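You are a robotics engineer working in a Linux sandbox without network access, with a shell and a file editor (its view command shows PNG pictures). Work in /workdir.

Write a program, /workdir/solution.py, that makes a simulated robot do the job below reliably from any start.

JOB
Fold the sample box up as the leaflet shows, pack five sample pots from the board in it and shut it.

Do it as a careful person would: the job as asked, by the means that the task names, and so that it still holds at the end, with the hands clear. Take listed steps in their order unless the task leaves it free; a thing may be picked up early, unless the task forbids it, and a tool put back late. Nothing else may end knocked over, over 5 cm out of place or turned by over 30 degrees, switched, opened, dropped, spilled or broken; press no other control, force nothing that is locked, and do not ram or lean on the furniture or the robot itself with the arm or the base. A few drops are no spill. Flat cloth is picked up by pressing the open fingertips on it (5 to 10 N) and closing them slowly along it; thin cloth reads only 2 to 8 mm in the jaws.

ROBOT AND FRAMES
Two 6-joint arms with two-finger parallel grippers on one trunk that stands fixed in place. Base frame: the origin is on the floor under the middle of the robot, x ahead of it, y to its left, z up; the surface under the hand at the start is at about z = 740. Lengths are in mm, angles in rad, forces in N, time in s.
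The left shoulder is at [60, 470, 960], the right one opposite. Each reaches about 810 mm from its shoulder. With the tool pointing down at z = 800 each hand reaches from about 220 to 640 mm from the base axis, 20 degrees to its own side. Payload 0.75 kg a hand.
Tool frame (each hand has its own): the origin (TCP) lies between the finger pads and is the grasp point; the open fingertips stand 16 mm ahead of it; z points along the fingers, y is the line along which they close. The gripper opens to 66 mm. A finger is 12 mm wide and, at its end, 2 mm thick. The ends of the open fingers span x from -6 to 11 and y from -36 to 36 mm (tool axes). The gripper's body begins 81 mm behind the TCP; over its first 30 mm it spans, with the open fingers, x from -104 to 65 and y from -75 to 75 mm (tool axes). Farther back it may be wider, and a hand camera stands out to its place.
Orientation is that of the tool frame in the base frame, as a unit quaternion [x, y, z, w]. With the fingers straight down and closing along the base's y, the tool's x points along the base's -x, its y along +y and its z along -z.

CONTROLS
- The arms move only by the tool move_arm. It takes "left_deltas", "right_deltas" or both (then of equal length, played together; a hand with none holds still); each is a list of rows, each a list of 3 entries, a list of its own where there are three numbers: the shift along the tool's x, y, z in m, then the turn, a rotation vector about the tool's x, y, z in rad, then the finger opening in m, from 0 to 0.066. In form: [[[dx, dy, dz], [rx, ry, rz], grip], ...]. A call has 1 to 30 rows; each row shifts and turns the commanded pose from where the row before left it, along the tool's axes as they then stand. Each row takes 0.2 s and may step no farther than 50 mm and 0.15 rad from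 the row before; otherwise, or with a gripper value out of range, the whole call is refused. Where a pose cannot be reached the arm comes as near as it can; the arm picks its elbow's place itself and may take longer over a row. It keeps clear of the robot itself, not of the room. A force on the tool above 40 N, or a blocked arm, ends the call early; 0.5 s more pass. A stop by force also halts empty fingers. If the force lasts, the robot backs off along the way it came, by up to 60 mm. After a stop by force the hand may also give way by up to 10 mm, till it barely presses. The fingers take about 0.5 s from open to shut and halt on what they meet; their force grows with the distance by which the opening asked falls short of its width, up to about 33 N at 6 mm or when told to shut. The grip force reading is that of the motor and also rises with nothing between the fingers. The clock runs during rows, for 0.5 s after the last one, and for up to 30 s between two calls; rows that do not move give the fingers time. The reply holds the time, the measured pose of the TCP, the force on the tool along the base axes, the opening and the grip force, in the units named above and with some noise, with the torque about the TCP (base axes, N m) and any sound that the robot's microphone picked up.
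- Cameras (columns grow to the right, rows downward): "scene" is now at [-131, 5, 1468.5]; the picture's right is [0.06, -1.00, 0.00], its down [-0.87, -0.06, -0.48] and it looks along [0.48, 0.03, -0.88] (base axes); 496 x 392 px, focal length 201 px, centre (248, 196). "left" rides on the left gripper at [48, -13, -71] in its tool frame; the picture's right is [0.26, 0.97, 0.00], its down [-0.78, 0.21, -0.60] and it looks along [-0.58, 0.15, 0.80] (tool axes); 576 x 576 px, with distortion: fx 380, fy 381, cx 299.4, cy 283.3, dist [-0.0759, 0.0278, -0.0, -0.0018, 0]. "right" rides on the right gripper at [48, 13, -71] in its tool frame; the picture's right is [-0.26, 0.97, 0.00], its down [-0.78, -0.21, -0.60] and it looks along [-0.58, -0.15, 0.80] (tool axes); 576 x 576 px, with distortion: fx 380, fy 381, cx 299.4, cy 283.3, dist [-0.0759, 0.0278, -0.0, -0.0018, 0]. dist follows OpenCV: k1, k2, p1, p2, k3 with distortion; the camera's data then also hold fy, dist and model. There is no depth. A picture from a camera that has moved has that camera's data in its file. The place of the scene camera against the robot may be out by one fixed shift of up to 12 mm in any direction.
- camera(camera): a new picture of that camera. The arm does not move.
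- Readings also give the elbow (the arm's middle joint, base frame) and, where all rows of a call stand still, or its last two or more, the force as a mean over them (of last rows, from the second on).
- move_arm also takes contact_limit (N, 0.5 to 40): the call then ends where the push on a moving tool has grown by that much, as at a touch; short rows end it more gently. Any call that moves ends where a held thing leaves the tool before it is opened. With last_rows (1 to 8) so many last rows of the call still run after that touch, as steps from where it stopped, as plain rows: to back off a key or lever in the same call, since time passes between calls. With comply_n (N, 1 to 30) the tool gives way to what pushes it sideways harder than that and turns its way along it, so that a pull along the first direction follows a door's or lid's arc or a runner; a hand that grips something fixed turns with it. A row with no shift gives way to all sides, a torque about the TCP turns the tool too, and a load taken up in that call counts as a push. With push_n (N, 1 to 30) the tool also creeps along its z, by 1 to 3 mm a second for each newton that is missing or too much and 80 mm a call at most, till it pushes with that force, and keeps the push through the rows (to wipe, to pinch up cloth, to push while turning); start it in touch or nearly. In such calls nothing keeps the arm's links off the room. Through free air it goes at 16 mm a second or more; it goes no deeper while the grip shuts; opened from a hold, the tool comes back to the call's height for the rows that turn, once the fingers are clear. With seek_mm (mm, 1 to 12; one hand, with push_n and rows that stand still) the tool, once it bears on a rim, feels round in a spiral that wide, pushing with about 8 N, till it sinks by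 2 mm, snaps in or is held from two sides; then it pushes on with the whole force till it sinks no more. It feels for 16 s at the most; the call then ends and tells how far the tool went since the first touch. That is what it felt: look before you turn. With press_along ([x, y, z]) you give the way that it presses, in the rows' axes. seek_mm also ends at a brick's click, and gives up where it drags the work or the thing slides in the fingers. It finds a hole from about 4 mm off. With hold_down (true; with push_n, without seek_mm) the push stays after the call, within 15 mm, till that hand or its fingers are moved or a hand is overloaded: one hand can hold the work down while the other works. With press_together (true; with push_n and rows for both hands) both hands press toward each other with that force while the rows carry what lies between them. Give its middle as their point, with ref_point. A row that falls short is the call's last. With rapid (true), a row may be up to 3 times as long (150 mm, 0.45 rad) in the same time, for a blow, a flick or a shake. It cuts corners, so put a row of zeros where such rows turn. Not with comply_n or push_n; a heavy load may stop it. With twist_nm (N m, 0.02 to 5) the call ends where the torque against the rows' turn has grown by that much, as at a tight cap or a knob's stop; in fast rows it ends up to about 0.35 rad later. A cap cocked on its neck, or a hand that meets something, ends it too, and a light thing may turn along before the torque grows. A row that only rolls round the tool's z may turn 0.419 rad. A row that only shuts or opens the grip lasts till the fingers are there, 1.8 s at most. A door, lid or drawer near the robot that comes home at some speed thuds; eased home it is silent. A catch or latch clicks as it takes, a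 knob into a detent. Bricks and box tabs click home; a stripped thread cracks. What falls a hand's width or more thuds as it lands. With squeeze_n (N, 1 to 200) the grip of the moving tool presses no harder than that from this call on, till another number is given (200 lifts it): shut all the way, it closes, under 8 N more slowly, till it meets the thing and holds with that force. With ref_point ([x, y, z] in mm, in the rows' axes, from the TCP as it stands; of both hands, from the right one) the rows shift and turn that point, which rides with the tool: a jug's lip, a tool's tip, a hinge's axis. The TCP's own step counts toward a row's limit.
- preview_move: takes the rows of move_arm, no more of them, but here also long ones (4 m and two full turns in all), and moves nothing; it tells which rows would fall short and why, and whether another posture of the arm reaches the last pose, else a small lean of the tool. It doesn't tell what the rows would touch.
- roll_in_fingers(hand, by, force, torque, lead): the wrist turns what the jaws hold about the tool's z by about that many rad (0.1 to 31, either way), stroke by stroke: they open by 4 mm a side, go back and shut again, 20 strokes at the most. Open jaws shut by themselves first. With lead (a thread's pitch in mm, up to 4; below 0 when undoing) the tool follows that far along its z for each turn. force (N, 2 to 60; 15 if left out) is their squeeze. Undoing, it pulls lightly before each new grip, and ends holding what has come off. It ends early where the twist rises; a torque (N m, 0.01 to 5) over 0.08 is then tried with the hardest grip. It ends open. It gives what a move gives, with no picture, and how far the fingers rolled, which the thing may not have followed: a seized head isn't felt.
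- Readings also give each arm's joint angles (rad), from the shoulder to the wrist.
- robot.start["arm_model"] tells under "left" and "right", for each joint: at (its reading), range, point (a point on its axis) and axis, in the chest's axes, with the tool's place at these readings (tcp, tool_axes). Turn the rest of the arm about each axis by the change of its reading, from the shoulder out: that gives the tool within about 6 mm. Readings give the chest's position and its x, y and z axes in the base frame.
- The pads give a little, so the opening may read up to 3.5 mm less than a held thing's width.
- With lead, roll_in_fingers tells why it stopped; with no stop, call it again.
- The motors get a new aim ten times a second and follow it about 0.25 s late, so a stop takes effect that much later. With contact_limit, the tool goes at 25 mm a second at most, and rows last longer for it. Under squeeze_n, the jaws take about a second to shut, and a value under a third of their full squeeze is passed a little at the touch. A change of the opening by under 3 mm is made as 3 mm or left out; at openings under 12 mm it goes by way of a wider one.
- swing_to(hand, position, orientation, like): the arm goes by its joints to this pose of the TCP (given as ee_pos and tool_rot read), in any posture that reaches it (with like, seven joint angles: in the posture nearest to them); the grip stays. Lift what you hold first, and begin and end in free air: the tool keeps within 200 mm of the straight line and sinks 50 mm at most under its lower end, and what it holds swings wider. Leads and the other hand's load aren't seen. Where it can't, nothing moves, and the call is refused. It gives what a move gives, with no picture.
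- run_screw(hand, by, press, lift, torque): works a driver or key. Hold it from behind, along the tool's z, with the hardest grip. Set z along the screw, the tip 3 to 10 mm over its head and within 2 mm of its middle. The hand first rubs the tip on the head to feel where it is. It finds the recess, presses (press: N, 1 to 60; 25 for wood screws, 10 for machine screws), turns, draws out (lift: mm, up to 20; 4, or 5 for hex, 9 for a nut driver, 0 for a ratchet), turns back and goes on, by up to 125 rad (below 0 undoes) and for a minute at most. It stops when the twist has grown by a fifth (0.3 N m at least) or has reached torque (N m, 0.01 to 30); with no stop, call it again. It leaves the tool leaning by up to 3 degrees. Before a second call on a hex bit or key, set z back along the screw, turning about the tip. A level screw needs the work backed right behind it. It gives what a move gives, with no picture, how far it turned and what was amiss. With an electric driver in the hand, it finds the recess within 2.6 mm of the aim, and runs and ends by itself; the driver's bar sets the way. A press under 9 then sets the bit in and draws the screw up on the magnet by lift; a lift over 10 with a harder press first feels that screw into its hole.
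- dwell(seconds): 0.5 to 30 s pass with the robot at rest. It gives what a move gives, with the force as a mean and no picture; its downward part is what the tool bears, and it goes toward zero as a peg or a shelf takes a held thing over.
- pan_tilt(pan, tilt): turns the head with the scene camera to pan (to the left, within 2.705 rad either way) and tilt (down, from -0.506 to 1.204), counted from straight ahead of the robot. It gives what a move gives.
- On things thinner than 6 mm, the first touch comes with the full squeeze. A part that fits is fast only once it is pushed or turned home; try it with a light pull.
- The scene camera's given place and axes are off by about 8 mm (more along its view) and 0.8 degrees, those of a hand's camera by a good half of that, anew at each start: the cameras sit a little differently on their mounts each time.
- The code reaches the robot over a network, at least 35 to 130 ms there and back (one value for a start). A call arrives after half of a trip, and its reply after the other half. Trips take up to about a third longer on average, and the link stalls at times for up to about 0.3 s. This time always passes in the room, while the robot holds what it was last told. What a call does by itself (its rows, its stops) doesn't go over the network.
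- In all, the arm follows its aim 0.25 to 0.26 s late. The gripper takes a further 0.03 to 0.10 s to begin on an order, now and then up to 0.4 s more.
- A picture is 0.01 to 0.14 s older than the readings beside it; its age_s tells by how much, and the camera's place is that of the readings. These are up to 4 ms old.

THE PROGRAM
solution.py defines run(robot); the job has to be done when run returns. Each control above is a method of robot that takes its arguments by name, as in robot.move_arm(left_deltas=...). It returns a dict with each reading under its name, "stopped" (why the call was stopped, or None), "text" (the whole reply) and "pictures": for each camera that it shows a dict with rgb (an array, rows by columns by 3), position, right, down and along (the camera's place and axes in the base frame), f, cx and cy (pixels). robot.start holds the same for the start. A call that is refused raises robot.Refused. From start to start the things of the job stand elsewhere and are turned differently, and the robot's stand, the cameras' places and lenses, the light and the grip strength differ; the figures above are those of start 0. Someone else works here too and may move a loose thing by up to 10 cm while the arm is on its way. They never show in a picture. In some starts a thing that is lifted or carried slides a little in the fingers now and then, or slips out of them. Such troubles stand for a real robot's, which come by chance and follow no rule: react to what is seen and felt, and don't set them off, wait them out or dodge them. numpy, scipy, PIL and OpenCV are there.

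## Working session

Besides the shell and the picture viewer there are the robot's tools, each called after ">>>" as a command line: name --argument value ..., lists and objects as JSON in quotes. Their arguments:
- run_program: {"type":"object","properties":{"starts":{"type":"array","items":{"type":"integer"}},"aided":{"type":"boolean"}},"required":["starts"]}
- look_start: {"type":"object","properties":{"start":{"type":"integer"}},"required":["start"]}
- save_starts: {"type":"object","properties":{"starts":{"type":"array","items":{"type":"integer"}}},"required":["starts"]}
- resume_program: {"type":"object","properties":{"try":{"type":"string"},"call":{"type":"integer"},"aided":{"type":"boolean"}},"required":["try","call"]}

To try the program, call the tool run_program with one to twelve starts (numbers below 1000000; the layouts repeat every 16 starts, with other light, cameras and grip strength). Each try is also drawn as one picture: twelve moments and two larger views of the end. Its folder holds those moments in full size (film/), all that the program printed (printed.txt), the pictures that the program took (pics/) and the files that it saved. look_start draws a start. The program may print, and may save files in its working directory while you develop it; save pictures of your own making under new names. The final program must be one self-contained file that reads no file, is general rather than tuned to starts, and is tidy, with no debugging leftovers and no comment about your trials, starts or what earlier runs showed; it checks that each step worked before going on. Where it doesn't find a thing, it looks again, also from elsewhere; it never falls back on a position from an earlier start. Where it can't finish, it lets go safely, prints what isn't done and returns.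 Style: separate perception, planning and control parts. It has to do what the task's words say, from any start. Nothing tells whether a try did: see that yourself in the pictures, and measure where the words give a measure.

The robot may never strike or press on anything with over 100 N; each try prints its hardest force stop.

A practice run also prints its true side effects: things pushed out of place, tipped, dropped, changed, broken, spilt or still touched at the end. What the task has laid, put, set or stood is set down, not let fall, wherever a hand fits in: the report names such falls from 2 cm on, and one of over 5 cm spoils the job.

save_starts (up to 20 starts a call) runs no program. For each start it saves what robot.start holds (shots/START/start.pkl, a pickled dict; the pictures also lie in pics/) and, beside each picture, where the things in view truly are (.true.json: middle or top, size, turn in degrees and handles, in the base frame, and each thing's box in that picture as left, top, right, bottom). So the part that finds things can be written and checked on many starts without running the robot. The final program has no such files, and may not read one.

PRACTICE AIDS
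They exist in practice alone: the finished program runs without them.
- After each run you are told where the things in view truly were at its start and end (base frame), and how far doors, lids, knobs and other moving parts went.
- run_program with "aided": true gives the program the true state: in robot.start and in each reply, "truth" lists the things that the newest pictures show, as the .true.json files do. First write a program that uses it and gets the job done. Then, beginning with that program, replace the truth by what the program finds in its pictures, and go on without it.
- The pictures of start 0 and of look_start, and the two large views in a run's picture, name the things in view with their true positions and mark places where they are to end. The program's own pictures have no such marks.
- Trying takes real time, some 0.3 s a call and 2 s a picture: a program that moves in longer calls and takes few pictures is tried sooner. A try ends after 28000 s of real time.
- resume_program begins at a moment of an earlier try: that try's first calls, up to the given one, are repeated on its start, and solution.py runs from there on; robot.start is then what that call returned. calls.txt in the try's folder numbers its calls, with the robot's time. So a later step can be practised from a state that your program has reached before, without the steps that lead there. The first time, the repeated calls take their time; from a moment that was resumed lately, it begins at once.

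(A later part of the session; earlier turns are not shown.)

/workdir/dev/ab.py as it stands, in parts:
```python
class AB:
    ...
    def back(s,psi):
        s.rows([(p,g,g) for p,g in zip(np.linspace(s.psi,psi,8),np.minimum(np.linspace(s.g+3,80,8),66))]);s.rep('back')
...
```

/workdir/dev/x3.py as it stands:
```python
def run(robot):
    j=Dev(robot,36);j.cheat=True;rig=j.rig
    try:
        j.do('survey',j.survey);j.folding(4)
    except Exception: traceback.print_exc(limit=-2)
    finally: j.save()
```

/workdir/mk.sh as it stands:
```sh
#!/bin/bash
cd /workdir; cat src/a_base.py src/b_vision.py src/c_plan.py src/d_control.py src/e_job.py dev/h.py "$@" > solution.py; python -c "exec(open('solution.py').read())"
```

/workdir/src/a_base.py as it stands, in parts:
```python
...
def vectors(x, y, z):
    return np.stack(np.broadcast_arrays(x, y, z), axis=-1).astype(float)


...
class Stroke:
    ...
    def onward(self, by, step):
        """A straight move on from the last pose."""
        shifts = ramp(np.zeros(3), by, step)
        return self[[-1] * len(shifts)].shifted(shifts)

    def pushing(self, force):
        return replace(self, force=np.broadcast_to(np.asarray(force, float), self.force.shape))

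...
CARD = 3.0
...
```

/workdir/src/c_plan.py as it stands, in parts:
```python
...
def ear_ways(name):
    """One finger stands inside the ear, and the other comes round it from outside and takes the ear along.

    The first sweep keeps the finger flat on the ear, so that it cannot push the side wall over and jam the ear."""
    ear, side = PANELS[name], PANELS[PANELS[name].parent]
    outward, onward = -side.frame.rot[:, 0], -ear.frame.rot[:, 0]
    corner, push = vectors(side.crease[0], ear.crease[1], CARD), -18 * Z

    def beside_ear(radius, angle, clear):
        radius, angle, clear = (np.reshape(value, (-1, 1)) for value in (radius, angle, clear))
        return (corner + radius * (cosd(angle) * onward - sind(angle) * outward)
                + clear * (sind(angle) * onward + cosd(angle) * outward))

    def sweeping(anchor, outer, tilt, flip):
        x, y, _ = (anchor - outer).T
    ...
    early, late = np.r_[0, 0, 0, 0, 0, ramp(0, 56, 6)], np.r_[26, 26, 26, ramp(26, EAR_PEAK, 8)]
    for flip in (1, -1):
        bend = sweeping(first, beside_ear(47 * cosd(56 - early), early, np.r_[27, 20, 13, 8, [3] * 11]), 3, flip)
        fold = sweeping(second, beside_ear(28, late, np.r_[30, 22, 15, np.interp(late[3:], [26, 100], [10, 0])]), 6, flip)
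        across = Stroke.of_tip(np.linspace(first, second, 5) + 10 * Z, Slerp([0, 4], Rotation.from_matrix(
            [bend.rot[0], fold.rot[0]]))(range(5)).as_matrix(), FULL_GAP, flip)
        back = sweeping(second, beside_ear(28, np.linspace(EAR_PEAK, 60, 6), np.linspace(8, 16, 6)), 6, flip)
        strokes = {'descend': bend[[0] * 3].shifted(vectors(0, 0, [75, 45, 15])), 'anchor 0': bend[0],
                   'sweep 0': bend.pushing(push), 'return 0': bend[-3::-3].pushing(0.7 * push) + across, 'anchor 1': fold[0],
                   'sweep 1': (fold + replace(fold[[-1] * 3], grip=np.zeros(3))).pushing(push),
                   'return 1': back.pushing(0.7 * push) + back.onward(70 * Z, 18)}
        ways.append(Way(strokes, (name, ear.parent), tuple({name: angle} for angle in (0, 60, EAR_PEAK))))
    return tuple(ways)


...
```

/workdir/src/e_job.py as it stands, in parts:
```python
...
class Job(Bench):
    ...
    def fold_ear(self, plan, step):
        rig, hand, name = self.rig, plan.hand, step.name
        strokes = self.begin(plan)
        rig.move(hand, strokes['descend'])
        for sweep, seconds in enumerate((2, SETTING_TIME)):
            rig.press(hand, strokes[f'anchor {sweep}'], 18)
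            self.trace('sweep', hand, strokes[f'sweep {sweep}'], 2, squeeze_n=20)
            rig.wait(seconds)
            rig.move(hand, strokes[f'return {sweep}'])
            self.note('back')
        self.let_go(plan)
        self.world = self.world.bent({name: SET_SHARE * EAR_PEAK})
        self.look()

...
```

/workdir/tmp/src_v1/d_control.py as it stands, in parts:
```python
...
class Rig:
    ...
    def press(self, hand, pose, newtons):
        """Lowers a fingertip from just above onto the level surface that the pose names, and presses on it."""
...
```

```bash
cd /workdir && cat src/b_vision.py
```

```text
# ======================================================================================================================
# Perception: models of the things are laid over the pictures and moved until their edges match
# ======================================================================================================================

# How the logarithms of red, green and blue rise from the surroundings into a thing; UNKNOWN takes any change.
CARD_TONE, BOARD_TONE, WHITE_TONE, UNKNOWN = np.array([[-1.2, 3.4, -1.2], [-3, 6.3, -3], [0, 0, 0.8], [0, 0, 0]])
ANY_TONES = np.array([[0, 1, 0], [-1, 2, -1], [1.5, 0, -1.5]], np.float32)
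CLEAR_EDGE = 0.2
JOINT_DOUBT = np.radians([0.5, 1.2, 1.5, 2.0, 3.0, 2.0])
MOUNT_DOUBT = {'scene': (8, 8, 8, 0.8, 0.8, 0.8), 'left': (4, 4, 4, 0.3, 0.3, 0.3), 'right': (4, 4, 4, 0.3, 0.3, 0.3)}
POSE_DOUBT = (0.8, 0.8, 0.8, 0.2, 0.2, 0.2)


@dataclass
class Calibration:
    """Where a camera is said to sit on its hand, and how the arm and the camera differ from what is said."""
    seat: Frame = None
    joints: np.ndarray = field(default_factory=lambda: np.zeros(6))
    shift: np.ndarray = field(default_factory=lambda: np.zeros(3))
    mount: np.ndarray = field(default_factory=lambda: np.zeros(6))


def read_pose(reading, hand):
    return np.array(reading[hand + '_ee_pos'], float), Rotation.from_quat(reading[hand + '_tool_rot']).as_matrix()


def read_joints(reading, hand):
    return solve_arm(hand, *read_pose(reading, hand))


def read_gap(reading, hand):
    return float(np.clip(reading[hand + '_finger_gap'], 0, FULL_GAP))


def read_camera(picture):
    axes = Rotation.from_matrix(np.column_stack([picture['right'], picture['down'], picture['along']]))
    return Frame(np.array(picture['position'], float), axes.as_matrix())


def first_calibrations(start):
    seats = {hand: Frame(*read_pose(start, hand)).inverse() @ read_camera(start['pictures'][hand]) for hand in HANDS}
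    return {camera: Calibration(seats.get(camera)) for camera in ('scene',) + HANDS}


class View:
    """One picture and the place of the camera that took it."""

    def __init__(self, camera, picture, reading, calibrations):
        self.camera, self.calibrations = camera, calibrations
        self.tones = np.log(cv2.GaussianBlur(picture['rgb'].astype(np.float32), (0, 0), 0.8) + 10)
        self.focal = np.array([picture['f'], picture.get('fy', picture['f'])])
        self.centre = np.array([picture['cx'], picture['cy']])
        self.distortion = np.array(picture.get('dist', np.zeros(5)), float)
        self.joints = {hand: read_joints(reading, hand) for hand in HANDS}
        self.gaps = {hand: read_gap(reading, hand) for hand in HANDS}
        self.mounted = calibrations[camera].seat or read_camera(picture)
        if camera in HANDS:
            tool = read_camera(picture) @ self.mounted.inverse()
            self.joints[camera] = solve_arm(camera, tool.origin, tool.rot)
        self.nudge = np.zeros(6)
        self.blind = self.find_blind()

    def carrier(self):
        """The true frame of the hand that carries the camera."""
        if self.camera not in HANDS:
            return Frame.flat(0, 0, 0)
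        calibration = self.calibrations[self.camera]
        arm = Arm(self.camera, self.joints[self.camera] + calibration.joints)
        return Frame(arm.tcp + calibration.shift, arm.rot) @ Frame.of_step(self.nudge)

    def frame(self):
        return self.carrier() @ self.mounted @ Frame.of_step(self.calibrations[self.camera].mount)

    def project(self, points):
        """Pixels of points given in the camera's frame."""
        flat = points[..., :2] / np.maximum(points[..., 2:], 1)
        x, y = flat[..., 0], flat[..., 1]
        k1, k2, p1, p2, _ = self.distortion
        r2 = np.minimum(x * x + y * y, 2.5)
        skew = np.stack([2 * p1 * x * y + p2 * (r2 + 2 * x * x), p1 * (r2 + 2 * y * y) + 2 * p2 * x * y], -1)
        return (flat * (1 + k1 * r2 + k2 * r2 * r2)[..., None] + skew) * self.focal + self.centre

    def rays(self, pixels):
        matrix = np.array([[self.focal[0], 0, self.centre[0]], [0, self.focal[1], self.centre[1]], Z])
        flat = cv2.undistortPoints(np.asarray(pixels, float).reshape(-1, 1, 2), matrix, self.distortion)[:, 0]
        return unit(vectors(*flat.T, 1)) @ self.frame().rot.T

    def find_blind(self, cell=4):
        """The pixels in which the robot itself, or the rim of the picture, is in the way."""
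        rows, columns = self.tones.shape[:2]
        grid = np.stack(np.meshgrid(np.arange(cell / 2, columns, cell), np.arange(cell / 2, rows, cell)), -1)
        eye, rays = self.frame().origin, self.rays(grid)
        blind = PLINTH.hides(eye, eye + 1500 * rays, 6)
        for hand in HANDS:
            if hand == self.camera:
                centres, radii = self.carrier().out(hand_balls(self.gaps[hand])) - eye, HAND_BALLS[:, 3] + 3
                centres, radii = centres[BALL_SIDES != 0], radii[BALL_SIDES != 0]
            else:
                arm = Arm(hand, self.joints[hand] + self.calibrations[hand].joints)
                centres, radii = arm.balls(self.gaps[hand]) - eye, BALL_RADII + 8
            ahead = np.maximum(rays @ centres.T, 0)
            blind |= ((centres ** 2).sum(-1) - ahead ** 2 < radii ** 2).any(-1)
        blind = cv2.resize(blind.reshape(grid.shape[:2]).astype(np.uint8), (columns, rows), interpolation=0)
        return np.pad(blind[3:-3, 3:-3], 3, constant_values=1) > 0

    def index(self, pixels):
        rows, columns = self.blind.shape
        return (np.clip(pixels[..., 1] + 0.5, 0, rows - 1).astype(int),
                np.clip(pixels[..., 0] + 0.5, 0, columns - 1).astype(int))

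    def match(self, inner, outer, tone):
        """For each row of pairs of points in the camera's frame, how well the pairs lie across edges."""
        inner, outer = self.index(self.project(inner)), self.index(self.project(outer))
        strength = edge_strength(self.tones[inner] - self.tones[outer], tone) / CLEAR_EDGE
        return (np.clip(strength - 0.4, -0.4, 1) * ~(self.blind[inner] | self.blind[outer])).mean(-1)


def edge_strength(change, tone):
    strength = (change * tone).sum(-1)
    return strength if tone.any(-1).all() else np.where(tone.any(-1), strength, np.linalg.norm(change @ ANY_TONES.T, axis=-1))


@dataclass
class Edges:
    """Points on the edges of a thing, each with the way along and out of the edge, its tone and the part it is on."""
    points: np.ndarray
    along: np.ndarray
    outward: np.ndarray
    tone: np.ndarray
    part: np.ndarray

    @staticmethod
    def of_outline(corners, step, tone, part=0, closed=True):
        """For corners that run counterclockwise round a flat face."""
        corners = np.asarray(corners, float)
        ends = np.roll(corners, -1, axis=0)
        normal = unit(np.cross(corners - corners[0], ends - corners[0]).sum(0))
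        points, along = [], []
        for a, b in zip(corners, ends if closed else ends[:-1]):
            count = int(np.linalg.norm(b - a) / step + 0.3)
            points += [a + (b - a) * (i + 0.5) / count for i in range(count)]
            along += [unit(b - a)] * count
        return Edges(np.array(points), np.array(along), np.cross(along, normal), np.tile(tone, (len(points), 1)),
                     np.full(len(points), part))

    def __len__(self):
        return len(self.points)

    def __add__(self, other):
        return Edges(*(np.concatenate(pair) for pair in zip(vars(self).values(), vars(other).values())))

    def __getitem__(self, chosen):
        return Edges(*(part[chosen] for part in vars(self).values()))

    def placed(self, frames):
        origins, rots = np.array([f.origin for f in frames])[self.part], np.array([f.rot for f in frames])[self.part]
        return Edges(rotate(rots, self.points) + origins, rotate(rots, self.along), rotate(rots, self.outward),
                     self.tone, np.zeros_like(self.part))


class Shape:
    """A rigid thing on the table, with the numbers that place it: x, y and yaw."""

    def __init__(self, values, outline=None):
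        self.values, self.outline = np.array(values, float), outline

    def frames(self, view):
        return [on_table(self.values[:3])]

    def edges(self, view):
        return self.outline


def trace_blank():
    """The edges of all panels, and for each point on a crease the number of the panel that turns about it."""
    def rectangle(xs, ys):
        return vectors(np.take(sorted(xs), (0, 1, 1, 0)), np.take(sorted(ys), (0, 0, 1, 1)), CARD)

    names, traced, creases = list(PANELS), [], []
    for number, (name, panel) in enumerate(PANELS.items()):
        corners = vectors(*panel.outline.T, CARD)
        if cv2.contourArea(panel.outline.astype(np.float32), oriented=True) < 0:
            corners = corners[::-1]
        edges = Edges.of_outline(corners, 5, CARD_TONE, number)
        crease = np.zeros(len(edges), int)
        for other, neighbour in enumerate(PANELS.values()):
            beyond = (edges.points + 1.2 * edges.outward)[:, :2]
            meets = [cv2.pointPolygonTest(neighbour.outline.astype(np.float32), tuple(p), False) > 0 for p in beyond]
            if other != number:
                crease[meets] = max(number, other)
        if name == 'inner wall':
            on_tab = (np.abs(np.abs(edges.points[:, 0]) - np.mean(TAB_SPAN)) < np.ptp(TAB_SPAN) / 2)
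            edges.points[on_tab & (edges.outward[:, 1] < -0.9), 1] -= TAB_LENGTH
        traced.append(edges)
        creases.append(crease)
    for side in (-1, 1):
        slot = Edges.of_outline(rectangle(np.multiply(side, SLOT_SPAN), SLOT_ROW), 4, -CARD_TONE, names.index('base'))
        traced.append(slot)
        creases.append(np.zeros(len(slot), int))
    return sum(traced[1:], traced[0]), np.concatenate(creases)


BLANK_EDGES, BLANK_CREASES = trace_blank()


class BoxShape(Shape):
    """The box, with the angle of every panel after its place."""

    def __init__(self, box):
        super().__init__(np.r_[box.place, list(box.angles.values())])

    @property
    def box(self):
        return Box(*self.values[:3], dict(zip(list(PANELS)[1:], self.values[3:])))

    def frames(self, view):
        return list(self.box.panel_frames().values())

    def edges(self, view):
        frames, eye = self.frames(view), view.frame().origin
        angles = np.r_[90.0, self.values[3:]]
        edges = BLANK_EDGES[np.abs(angles[BLANK_CREASES]) > 30]
        creased = BLANK_CREASES[np.abs(angles[BLANK_CREASES]) > 30] > 0
        raised = np.array([frame.rot[2, 2] < 0.97 or frame.out(PANELS[name].frame.origin)[2] > TABLE_Z + 8
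                           for name, frame in zip(PANELS, frames)])[edges.part]
        edges.tone[raised | creased] = UNKNOWN
        edges.points[raised, 2] = CARD / 2
        placed = edges.placed(frames)
        near = placed.points + 5 * unit(eye - placed.points)
        hidden = [solid.hides(eye, near) & (edges.part != part) for part, solid in enumerate(self.box.solids().values())]
        return edges[~np.any(hidden, axis=0)]


class PotShape(Shape):
    """A pot, placed by x, y, an idle yaw and the height of its foot over the table."""

    def frames(self, view):
        return [Frame.flat(*self.values[:2], 0, TABLE_Z + self.values[3])]

    def edges(self, view):
        circle = np.linspace(0, 360, 36, endpoint=False)
        outward = vectors(cosd(circle), sind(circle), 0)
        rim = Edges(POT_RADIUS * outward + POT_HEIGHT * Z, np.cross(Z, outward), outward,
                    np.tile(WHITE_TONE, (len(circle), 1)), np.zeros(len(circle), int))
        rim.points[outward @ self.frames(view)[0].into(view.frame().origin) > POT_RADIUS, 2] -= POT_LID
        return rim


class Fingers(Shape):
    """The two open fingers of the hand that carries the camera."""

    def frames(self, view):
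        return [view.carrier()]

    def edges(self, view):
        lines = []
        for side in (-1, 1):
            inner, outer = vectors([-1.14, 9.12], side * (view.gaps[view.camera] / 2 - 0.18), TIP_AHEAD)
            corners = [inner + vectors(-10.2, 2.4 * side, -30), inner, outer, outer + vectors(5, 10.7 * side, -25)]
            lines.append(Edges.of_outline(corners, 1.6, UNKNOWN, closed=False))
        return lines[0] + lines[1]


class Sighting:
    """One thing in one view: where its edges should show, and where edges do show nearby."""

    def __init__(self, view, shape, screens=()):
        self.view, self.shape, self.screens = view, shape, screens

    def visible(self):
        edges = self.shape.edges(self.view)
        points, frame = edges.placed(self.shape.frames(self.view)).points, self.view.frame()
        local = frame.into(points)
        seen = local[:, 2] > 20
        if not isinstance(self.shape, Fingers):
            seen &= ~self.view.blind[self.view.index(self.view.project(local))]
        for solid in self.screens:
            seen &= ~solid.hides(frame.origin, points)
        return edges[seen]

    def pixels(self, offset=0.0):
        points = self.edges.placed(self.shape.frames(self.view)).points
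        return self.view.project(self.view.frame().into(points + offset))

    def measure(self, reach):
        self.edges = self.visible()
        placed, pixels = self.edges.placed(self.shape.frames(self.view)), self.pixels()
        self.normals = unit(self.pixels(placed.along) - pixels)[:, ::-1] * (1, -1)
        self.normals *= np.sign(((self.pixels(placed.outward) - pixels) * self.normals).sum(-1) + 1e-9)[:, None]
        self.found, self.weights = pixels, np.zeros(len(pixels))
        if not len(pixels):
            return
        steps = np.arange(-reach - 1.5, reach + 1.6, 0.5)
        line = (pixels[:, None] + steps[:, None] * self.normals[:, None]).astype(np.float32)
        tones = cv2.remap(self.view.tones, line, None, cv2.INTER_LINEAR, borderMode=cv2.BORDER_REPLICATE)
        strength, steps = edge_strength(tones[:, :-4] - tones[:, 4:], self.edges.tone[:, None]), steps[2:-2]
        best = np.argmax((strength * np.exp(-0.5 * (steps / reach) ** 2))[:, 1:-1], axis=1) + 1
        before, peak, after = (strength[np.arange(len(best)), best + k] for k in (-1, 0, 1))
        between = np.clip((before - after) / np.minimum(before + after - 2 * peak, -1e-6) / 2, -1, 1)
        self.found = pixels + (steps[best] + between / 2)[:, None] * self.normals
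        self.weights = np.clip(2 * peak / CLEAR_EDGE - 0.3, 0, 1)

    def misses(self):
        return ((self.found - self.pixels()) * self.normals).sum(-1)

    def agreement(self):
        """For each visible point of an edge, how far the picture bears it out."""
        self.measure(4)
        return self.weights * (np.abs(self.misses()) < 2.2)


def adjust(sightings, unknowns, reaches):
    """Changes the unknowns, given as (values, expected values, doubts), until the models' edges lie on the pictures'."""
    free = [(values, i, mean, doubt) for values, means, doubts in unknowns
            for i, (mean, doubt) in enumerate(zip(np.broadcast_to(means, len(values)).tolist(), doubts)) if doubt > 0]
    for reach in reaches:
        for sighting in sightings:
            sighting.measure(reach)
        misses, weights = np.concatenate([s.misses() for s in sightings]), np.concatenate([s.weights for s in sightings])
        slopes = np.zeros((len(misses), len(free)))
        for column, (values, i, _, doubt) in enumerate(free):
            values[i] += doubt / 100
            slopes[:, column] = 100 * (misses - np.concatenate([s.misses() for s in sightings]))
            values[i] -= doubt / 100
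        astray, step = np.array([(mean - values[i]) / doubt for values, i, mean, doubt in free]), np.zeros(len(free))
        for _ in range(8):
            trust = slopes.T * weights / (1 + ((misses - slopes @ step) / (reach / 4)) ** 2) / 4
            step = np.linalg.solve(trust @ slopes + np.eye(len(free)), trust @ misses + astray)
        for (values, i, _, doubt), change in zip(free, step):
            values[i] += change * doubt


def grid(*axes):
    return np.stack(np.meshgrid(*axes, indexing='ij'), -1).reshape(-1, len(axes))


def around(middle, reach, step):
    return middle + step * np.arange(-round(reach / step), round(reach / step) + 1)


def rate_places(view, shape, places, slack, count=110):
    """How well the picture shows the thing at each of many places (x, y, yaw), give or take the slack."""
    edges = shape.edges(view).placed(shape.frames(view))
    edges = edges[np.unique(np.linspace(0, len(edges) - 1, count).astype(int))]
    home, camera = on_table(shape.values[:3]), view.frame()
    pairs = [home.into(edges.points + way * slack * edges.outward) for way in (-1, 1)]
    ratings = []
    for some in np.array_split(places, len(places) // 2000 + 1):
        rots, origins = np.swapaxes(turn(2, some[:, 2]), 1, 2), vectors(some[:, :1], some[:, 1:2], TABLE_Z)
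        ratings.append(view.match(*(camera.into(points @ rots + origins) for points in pairs), edges.tone))
    return np.concatenate(ratings)


def search(view, shape, places, step, yaw_step):
    """Puts the thing at the best of these places, which lie a step apart; tells how well it shows there."""
    ratings = rate_places(view, shape, places, step)
    best = places[np.argsort(ratings)[-40:]]
    finer = (best[:, None] + grid(*[around(0, s / 2, s / 4) for s in (step, step, yaw_step)])).reshape(-1, 3)
    ratings = rate_places(view, shape, finer, max(step / 2, 3.0), 300)
    shape.values[:3] = finer[np.argmax(ratings)]
    return ratings.max()


def align(view, shape, reach):
    """Turns a hand's view by up to so many degrees, till the thing shows where it is held to be."""
    edges = Sighting(view, shape).visible().placed(shape.frames(view))
    camera, hand = view.frame(), view.carrier()
    turns = grid(around(0, reach, 0.8), around(0, reach, 0.8), around(0, reach, 2.0))
    rots = Rotation.from_rotvec(turns, degrees=True).as_matrix()
    slack = 0.014 * np.linalg.norm(edges.points - camera.origin, axis=1, keepdims=True)
    ratings = view.match(*(camera.into(edges.points + way * slack * edges.outward) @ rots for way in (-1, 1)), edges.tone)
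    rot = view.mounted.rot @ rots[np.argmax(ratings)] @ view.mounted.rot.T
    pivot = hand.into(camera.origin)
    view.nudge[:] = np.r_[pivot - rot @ pivot, np.degrees(to_rotvec(rot))]
    view.blind = view.find_blind()


def find_mount(view):
    """From the sight of its own fingers, finds where a hand's camera sits."""
    fingers, mount = Fingers([]), view.calibrations[view.camera].mount
    sighting = Sighting(view, fingers)
    mount[:] = 0
    sighting.measure(1)
    shifts = grid(around(0, 13, 1), around(0, 12, 1), around(0, 14, 2))
    pixels = view.project(view.mounted.into(sighting.edges.points) - shifts[:, None])
    tones = cv2.GaussianBlur(view.tones, (0, 0), 1.5)
    change = tones[view.index(pixels - 3 * sighting.normals)] - tones[view.index(pixels + 3 * sighting.normals)]
    mount[:3] = shifts[np.argmax(np.minimum(edge_strength(change, UNKNOWN), 0.4).mean(-1))]
    adjust([sighting], [(mount, 0, MOUNT_DOUBT[view.camera])], (8, 5, 3))
    return sighting.agreement().mean()


def calibrate(views, shape):
    """Finds the errors of the arms and cameras, together with the place of the box, from several views of it."""
    calibrations, sightings = views[0].calibrations, [Sighting(view, shape) for view in views]
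    unknowns = [(shape.values, shape.values, (30, 30, 10))]
    for camera in sorted({view.camera for view in views}):
        unknowns.append((calibrations[camera].mount, 0, MOUNT_DOUBT[camera]))
        if camera in HANDS:
            unknowns += [(calibrations[camera].joints, 0, JOINT_DOUBT), (calibrations[camera].shift, 0, (1.5, 1.5, 1.5))]
    for view in views:
        if view.camera in HANDS:
            sightings.append(Sighting(view, Fingers([])))
            unknowns.append((view.nudge, 0, POSE_DOUBT))
    adjust(sightings, unknowns, (5, 4, 3))
    return [s.agreement().mean() for s in sightings]


def find_blank(view):
    shape = BoxShape(Box(400, 0, 0))
    search(view, shape, grid(np.arange(190, 680, 14.0), np.arange(-480, 560, 14.0), np.arange(-180, 180, 6.0)), 14, 6)
    sighting = Sighting(view, shape)
    adjust([sighting], [(shape.values, shape.values, (30, 30, 10))], (3, 2))
    return shape if sighting.agreement().sum() > 130 else None


def find_pots(view, middle, reach, foot, least=0.45):
    """The pots that stand at this height near a place, the clearest first."""
    eye = view.frame().origin
    step = max(2.0, np.linalg.norm(eye - vectors(*middle, TABLE_Z)) / 250)
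    places = grid(around(middle[0], reach[0], step), around(middle[1], reach[1], step), [0.0])
    ratings = rate_places(view, PotShape([*middle, 0, foot]), places, 2 + step / 2)
    pots = []
    while ratings.max() > least and len(pots) < 2 * POT_COUNT:
        pot = PotShape([*places[np.argmax(ratings)], foot])
        adjust([Sighting(view, pot)], [(pot.values, pot.values, (5, 5))], (4, 3))
        ratings[np.linalg.norm(places[:, :2] - pot.values[:2], axis=1) < 1.7 * POT_RADIUS] = -1
        pots.append(vectors(*pot.values[:2], TABLE_Z + foot))
    return pots


def find_board(view, pots):
    middle = np.median(pots, axis=0)
    corners = vectors(*(np.array([(-1, -1), (1, -1), (1, 1), (-1, 1)]) * BOARD_HALF[:2]).T, 2 * BOARD_HALF[2])
    shape = Shape([*middle[:2], 0], Edges.of_outline(corners, 5, BOARD_TONE))
    places = grid(around(middle[0], 60, 6), around(middle[1], 60, 6), np.arange(0, 180, 3.0))
    inside = np.abs(rotate(turn(2, -places[:, 2:]), np.array(pots) - vectors(places[:, :1], places[:, 1:2], 0)))
    carried = (inside[..., :2] < np.array(BOARD_HALF[:2]) - POT_RADIUS / 2).all(-1).sum(-1)
    search(view, shape, places[carried == carried.max()], 6, 3)
    adjust([Sighting(view, shape, map(pot_solid, pots))], [(shape.values, shape.values, (4, 4, 2))], (2,))
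    return shape.values


def find_leaflet(view):
    """The place of the leaflet, which faces the robot, or None."""
    shape = Shape([600, 400, -90], Edges.of_outline(LEAFLET_SHEET, 8, WHITE_TONE))
    places = grid(np.arange(300, 950, 16.0), np.arange(-800, 800, 16.0), np.arange(-150, -29, 5.0))
    if search(view, shape, places, 16, 5) < 0.4:
        return None
    adjust([Sighting(view, shape)], [(shape.values, shape.values, (10, 10, 4))], (3, 2))
    return shape.values


def fit_box(views, box, screens, reaches=(12, 8, 5, 3)):
    """Fits a box that is nearly right to these views, and tells how well they bear it out, from 0 to 1."""
    shape = BoxShape(box)
    sightings = [Sighting(view, shape, screens) for view in views]
    doubts = [6, 6, 2] + [4 * (angle > 10) for angle in box.angles.values()]
    unknowns = [(shape.values, shape.values.copy(), doubts)] + [(view.nudge, 0, POSE_DOUBT) for view in views]
    adjust(sightings, unknowns, reaches)
    agreement = np.concatenate([s.agreement() for s in sightings])
    weights = 1 + np.concatenate([s.edges.tone.any(-1) for s in sightings])
    return shape.box, (weights * agreement).sum() / (weights.sum() + 20)


def find_box(view, box, screens, reach, sweep):
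    """Looks for the box, in the shape that it is held to have, within so many mm and degrees of its last place."""
    shape = BoxShape(box)
    step = np.linalg.norm(view.frame().origin - box.frame.origin) / 60
    yaw_step = step / 2.5
    search(view, shape, grid(around(box.x, reach, step), around(box.y, reach, step), around(box.yaw, sweep, yaw_step)), step, yaw_step)
    return fit_box([view], shape.box, screens, (6, 4, 3))
```

```bash
cd /workdir && cat runs/037_start7/printed.txt | cut -c1-250; tail -8 runs/037_start7/calls.txt | cut -c1-400; ls runs/037_start7
```

```text
resume right back ear 294.3 294.4
  plan left front ear left 20 0.0
   fit 122 l 0 0.65 [-1.5  3.1 -0.1] 
   sweep [-62. -96.   3.] err [-2.1 -1.8  0.3] F [-3. -3. 22.] 33.3 | 420,267,-104 RS:74 RFE:67 RBE:73 LS:87 LFE:16
   sweep [-62. -96.   3.] err [-1.6 -2.6  0.2] F [-4. -8. 25.] 3.8 | 419,270,-103 LS:85 LFE:55
   STOP 128 move_arm stopped in row 2 (left hand): the force on the tool passed its limit at 40 N (the readings are from after the stop); the commanded pose is now the measured one
Traceback (most recent call last):
  File "solution.py", line 1745, in fold_ear
    rig.move(hand, strokes[f'return {sweep}'])
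    ~~~~~~~~^^^^^^^^^^^^^^^^^^^^^^^^^^^^^^^^^^
  File "solution.py", line 1556, in move
    raise Trouble(f'the {hand} hand was stopped: {self.reading["stopped"]}')
<run_path>.Trouble: the left hand was stopped: stopped in row 2 (left hand): the force on the tool passed its limit at 40 N (the readings are from after the stop); the commanded pose is now the measured one
121 303.6 s dwell
122 303.7 s camera
123 305.1 s move_arm
124 306.8 s move_arm
125 309.0 s move_arm
126 311.9 s move_arm
127 314.4 s dwell
128 315.2 s move_arm
calls.txt
film
film.png
looks.pkl
marks.pkl
pics
printed.txt
solution.py
```

```bash
cd /workdir && python - <<'E'
import re
p='src/c_plan.py';s=open(p).read()
s=s.replace("corner, push = vectors(side.crease[0], ear.crease[1], CARD), -18 * Z","corner, push = vectors(side.crease[0], ear.crease[1], CARD), -16 * Z")
s=s.replace("'return 0': bend[-3::-3].pushing(0.7 * push) + across","'return 0': bend[[-1, -2, -3, -4, -6, -8, -10, 0]].pushing(0.4 * push) + across")
s=s.replace("'return 1': back.pushing(0.7 * push) + back.onward(70 * Z, 18)","'return 1': back.pushing(0.4 * push) + back.onward(70 * Z, 18)")
open(p,'w').write(s)
p='src/e_job.py';s=open(p).read()
s=s.replace("rig.press(hand, strokes[f'anchor {sweep}'], 18)","rig.press(hand, strokes[f'anchor {sweep}'], 16)")
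open(p,'w').write(s)
E
./mk.sh dev/x3.py
```

```text
(no output)
```

>>> resume_program --try "036_start7" --call 118 --aided true

```text
start 7: the program ran to its end; ended at 586 s after 124 calls; force stops 0; side effects: sample box is still touched; picture: runs/038_start7/film.png
truly, at the start (base frame, mm): sample box middle [404.0, 277.0, 741.0], turned -96.0 degrees; sample pot middle [378.0, 3.0, 761.0], turned -148.0 degrees; sample box inside top [405.0, 277.0, 743.0], turned -96.0 degrees; sample pot middle [453.0, -127.0, 761.0], turned -97.0 degrees; sample pot middle [453.0, -37.0, 761.0], turned -114.0 degrees; sample pot middle [528.0, -77.0, 761.0], turned -80.0 degrees; sample pot middle [378.0, -87.0, 761.0], turned -131.0 degrees; sample box front wall middle [305.0, 288.0, 741.0], turned to -0.0 degrees (shut 90.0, open 0.0); sample box wall top middle [278.0, 291.0, 741.0], turned to -0.0 degrees (shut 90.0, open 0.0); sample box right side middle [389.0, 151.0, 741.0], turned to 0.0 degrees (shut 90.0, open 0.0); sample box inner wall middle [251.0, 294.0, 741.0], turned to -0.0 degrees (shut 90.0, open 0.0); sample box right front ear middle [290.0, 163.0, 741.0], turned to -0.0 degrees (shut 90.0, open 0.0); sample box back wall middle [502.0, 266.0, 741.0], turned to -0.0 degrees (shut 90.0, open 0.0); sample box left side middle [418.0, 402.0, 741.0], turned to 0.0 degrees (shut 90.0, open 0.0); sample box left front ear middle [318.0, 413.0, 741.0], turned to -0.0 degrees (shut 90.0, open 0.0); sample box right back ear middle [487.0, 140.0, 741.0], turned to 0.0 degrees (shut 90.0, open 0.0)
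truly, at the end (base frame, mm): sample box middle [408.0, 452.0, 742.0], turned 154.0 degrees; sample pot middle [378.0, 3.0, 761.0], turned -148.0 degrees; sample box inside top [407.0, 450.0, 743.0], turned 154.0 degrees; sample pot middle [453.0, -127.0, 761.0], turned -97.0 degrees; sample pot middle [453.0, -37.0, 761.0], turned -114.0 degrees; sample pot middle [528.0, -77.0, 761.0], turned -80.0 degrees; sample pot middle [378.0, -87.0, 761.0], turned -131.0 degrees; sample box front wall middle [448.0, 535.0, 758.0], turned to 41.9 degrees (shut 90.0, open 0.0); sample box wall top middle [457.0, 553.0, 777.0], turned to 3.1 degrees (shut 90.0, open 0.0); sample box inner wall middle [453.0, 544.0, 800.0], turned to 75.9 degrees (shut 90.0, open 0.0); sample box left front ear middle [520.0, 488.0, 774.0], turned to 68.8 degrees (shut 90.0, open 0.0); sample box right front ear middle [366.0, 563.0, 775.0], turned to 67.4 degrees (shut 90.0, open 0.0); sample box left side middle [507.0, 403.0, 764.0], turned to 68.6 degrees (shut 90.0, open 0.0); sample box right side middle [308.0, 500.0, 764.0], turned to 66.9 degrees (shut 90.0, open 0.0); sample box left back ear middle [450.0, 342.0, 774.0], turned to 70.8 degrees (shut 90.0, open 0.0); sample box back wall middle [364.0, 363.0, 742.0], turned to -0.0 degrees (shut 90.0, open 0.0)
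truly, parts that move: sample box front wall turns from 90 (shut) to 0 (open) degrees: -0 at the start, -1.1 to 80 on the way, 41.9 at the end; sample box wall top turns from 90 (shut) to 0 (open) degrees: -0 at the start, -0 to 15.6 on the way, 3.1 at the end; sample box right side turns from 90 (shut) to 0 (open) degrees: 0 at the start, 0 to 74.2 on the way, 66.9 at the end; sample box inner wall turns from 90 (shut) to 0 (open) degrees: -0 at the start, -0 to 155 on the way, 75.9 at the end; sample box right front ear turns from 90 (shut) to 0 (open) degrees: -0 at the start, -0 to 89.2 on the way, 67.4 at the end; sample box back wall turns from 90 (shut) to 0 (open) degrees: -0 at the start, -0.1 to 0.1 on the way, -0 at the end; sample box left side turns from 90 (shut) to 0 (open) degrees: 0 at the start, 0 to 86.9 on the way, 68.6 at the end; sample box left front ear turns from 90 (shut) to 0 (open) degrees: -0 at the start, -0 to 117.9 on the way, 68.8 at the end
-103 LS:84 LBE:52
   back | 423,256,-101 LS:77 LBE:26
   sweep [-79.  55.   3.] err [-1.3  2.3  0.2] F [-0.  8.  9.] 26.6 | 424,257,-102 LS:82 LBE:80
   sweep [-79.  55.   3.] err [0.7 1.6 0.4] F [0. 7. 9.] 1.9 | 420,259,-103 LS:77 LBE:122
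   back | 418,260,-102 LS:75 LBE:71
   fit 153 l 54 0.87 [-3.   3.2  0.7] 
== left back ear call 153 t 382 418,260,-102 
   station [ 415.   458.2 -206.3] | 418,260,-102 
   fit 156 l 0 0.75 [-3.3  2.   0.8] 
   held 1.9 | 418,258,-102 
   fit 164 l 54 0.91 [-4.3  5.2  0.3] 
== before inner wall call 164 t 410 416,451,154 
  plan inner wall left 14 0.0
   fit 167 l 0 0.81 [-4.8  6.6  0.1] 
   seat -1.5 | 416,451,154 
   rock 54.4 48.6 36.7 | 418,453,154 WT:13 IW:30
   eased | 416,452,154 WT:2 IW:10
   rock 49.6 47.7 35.6 | 416,452,154 WT:11 IW:43
   eased | 414,451,154 WT:2 IW:19
   rock 46.4 40.6 33.9 | 413,451,154 WT:8 IW:53
   eased | 410,449,154 WT:1 IW:25
   shut 2.2 | 411,450,154 WT:10 IW:47
   swung | 414,453,154 WT:8 IW:121
   parted | 412,455,154 WT:2 IW:70
   crease [  0. -86.   3.] err [-0.8 -2.8  1.6] F [-0. -1. 22.] 42.2 | 413,456,154 WT:9 IW:105
   crease [  0. -86.   3.] err [ 0.3 -2.1  0.5] F [ 4.  1. 20.] 24.0 | 413,456,154 RFE:77 WT:13 IW:155 LFE:77
   peak | 413,456,154 
   fit 202 l 54 0.77 [-3.7  4.8  0. ] 
== inner wall call 202 t 500 411,453,154 RS:69 RFE:67 WT:5 IW:92 LS:70 LFE:69
  plan front wall left 17 0.0
   fit 205 l 0 0.72 [-4.2  4.6 -0.1] 
   seat -1.5 | 411,453,154 
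   rock 63.0 53.8 48.7 | 411,453,154 RFE:71 FW:41 WT:6
   eased | 409,451,154 RFE:67 FW:18 WT:4
   rock 50.6 49.3 45.6 | 409,451,154 RFE:81 FW:60 IW:90 LFE:79
   eased | 409,451,154 RFE:67 FW:28 LFE:69
   rock 46.7 43.5 41.9 | 409,451,154 RFE:86 FW:72 IW:80 LFE:86
   eased | 409,451,154 RFE:67 FW:38 LFE:69
   rock 45.1 42.2 41.9 | 409,451,154 RS:67 RFE:89 FW:75 IW:78 LS:69 LFE:87
   eased | 408,451,154 RFE:67 FW:40 LFE:69
   rock 46.4 40.3 41.9 | 409,453,154 RS:70 RFE:88 FW:80 IW:73 LS:71 LFE:86
   eased | 409,453,154 RFE:68 FW:42 IW:75 LFE:69
   rock 45.1 41.3 41.9 | 409,453,154 RS:67 RFE:88 FW:77 LS:69 LFE:86
   eased | 409,452,154 RFE:67 FW:42 LFE:69
   rock 46.7 41.6 41.9 | 409,453,154 RFE:88 FW:76 LFE:86
   eased | 408,452,154 RFE:67 FW:42 LFE:69
Traceback (most recent call last):
  File "solution.py", line 1753, in fold_front
    bias = self.prise(plan, strokes)
  File "solution.py", line 1713, in prise
    raise Trouble('the edge keeps slipping off the finger')
<run_path>.Trouble: the edge keeps slipping off the finger
```

View /workdir/runs/038_start7/film.png

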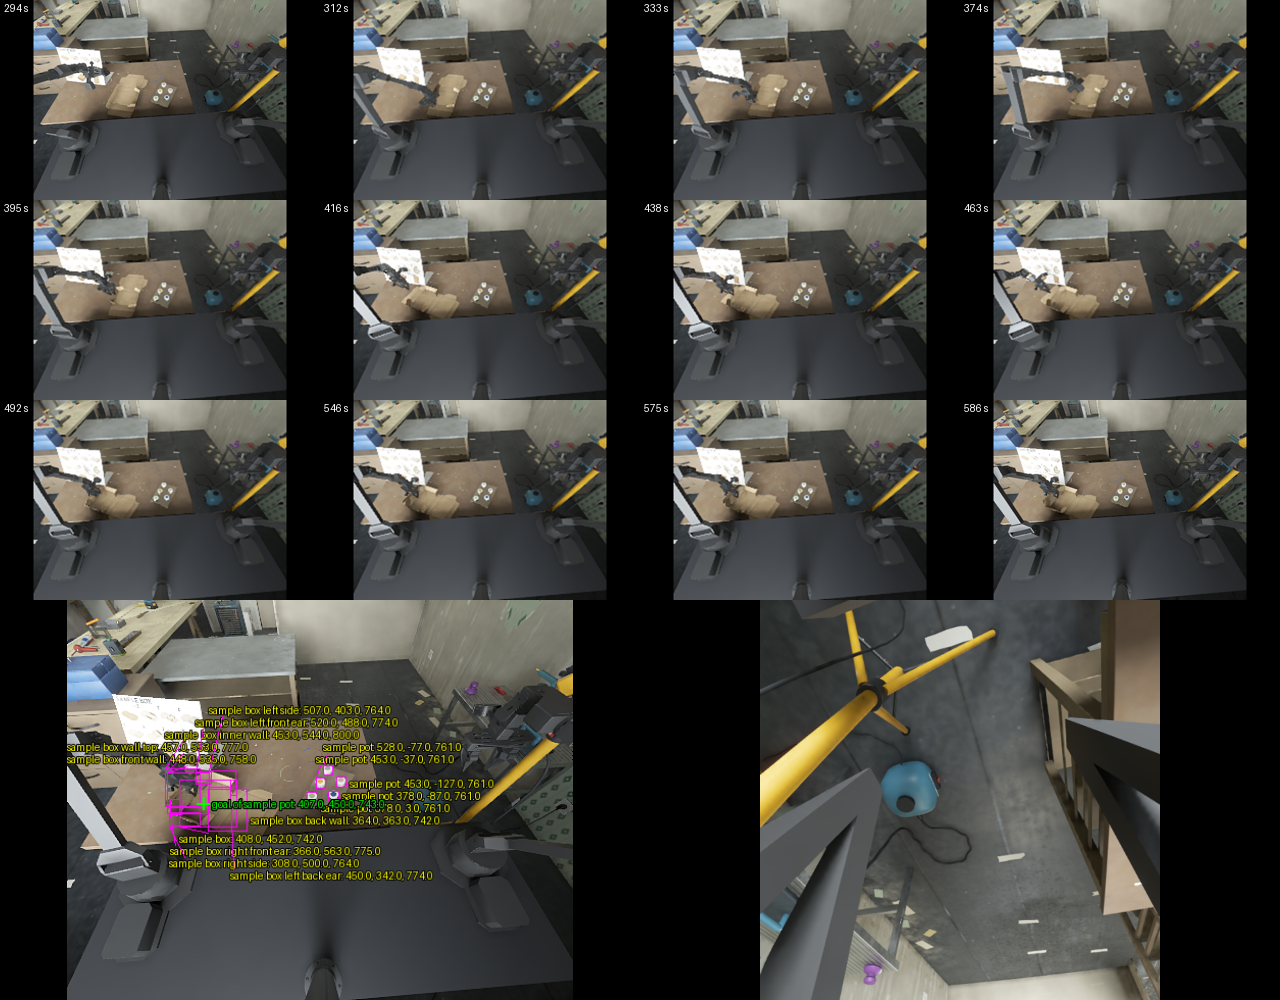

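```bash
cd /workdir && head -22 runs/038_start7/printed.txt | cut -c1-200; ls runs/038_start7/film
```

```text
resume right back ear 294.3 294.4
  plan left front ear left 20 0.0
   fit 122 l 0 0.64 [-1.5  2.8 -0.1] 
   sweep [-62. -96.   3.] err [-2.5 -1.5 -0.1] F [-2. -1. 18.] 33.6 | 420,268,-104 RS:74 RFE:67 RBE:73 LS:86 LFE:16
   sweep [-62. -96.   3.] err [-2.8 -2.5 -0. ] F [-3. -4. 23.] 4.2 | 419,270,-103 LFE:55
   back | 421,261,-103 LS:76 LFE:28
   sweep [-79. -55.   3.] err [ 0.3 -3.3  0.2] F [-1. -7. 22.] 26.9 | 419,263,-103 LS:82 LFE:75
   sweep [-79. -55.   3.] err [ 1.7 -4.   0.1] F [-1. -9. 27.] 1.9 | 419,263,-102 LS:73 LFE:118
   back | 426,263,-103 LFE:69
   fit 136 l 54 0.82 [-2.7  2.9  0.6] 
== left front ear call 136 t 340 426,263,-103 
  plan left back ear left 20 0.0
   fit 139 l 0 0.69 [-2.8  2.5  1.1] 
   sweep [-62.  96.   3.] err [-2.   1.1  0.4] F [-1. -6. 20.] 33.6 | 426,265,-103 LS:87 LBE:17
   sweep [-62.  96.   3.] err [-3.9  1.4  0.6] F [-1.  3. 10.] 6.1 | 424,267,-103 LS:84 LBE:52
   back | 423,256,-101 LS:77 LBE:26
   sweep [-79.  55.   3.] err [-1.3  2.3  0.2] F [-0.  8.  9.] 26.6 | 424,257,-102 LS:82 LBE:80
   sweep [-79.  55.   3.] err [0.7 1.6 0.4] F [0. 7. 9.] 1.9 | 420,259,-103 LS:77 LBE:122
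   back | 418,260,-102 LS:75 LBE:71
   fit 153 l 54 0.87 [-3.   3.2  0.7] 
== left back ear call 153 t 382 418,260,-102 
   station [ 415.   458.2 -206.3] | 418,260,-102 
00_294s.png
01_312s.png
02_333s.png
03_374s.png
04_395s.png
05_416s.png
06_438s.png
07_463s.png
08_492s.png
09_546s.png
10_575s.png
11_586s.png
```

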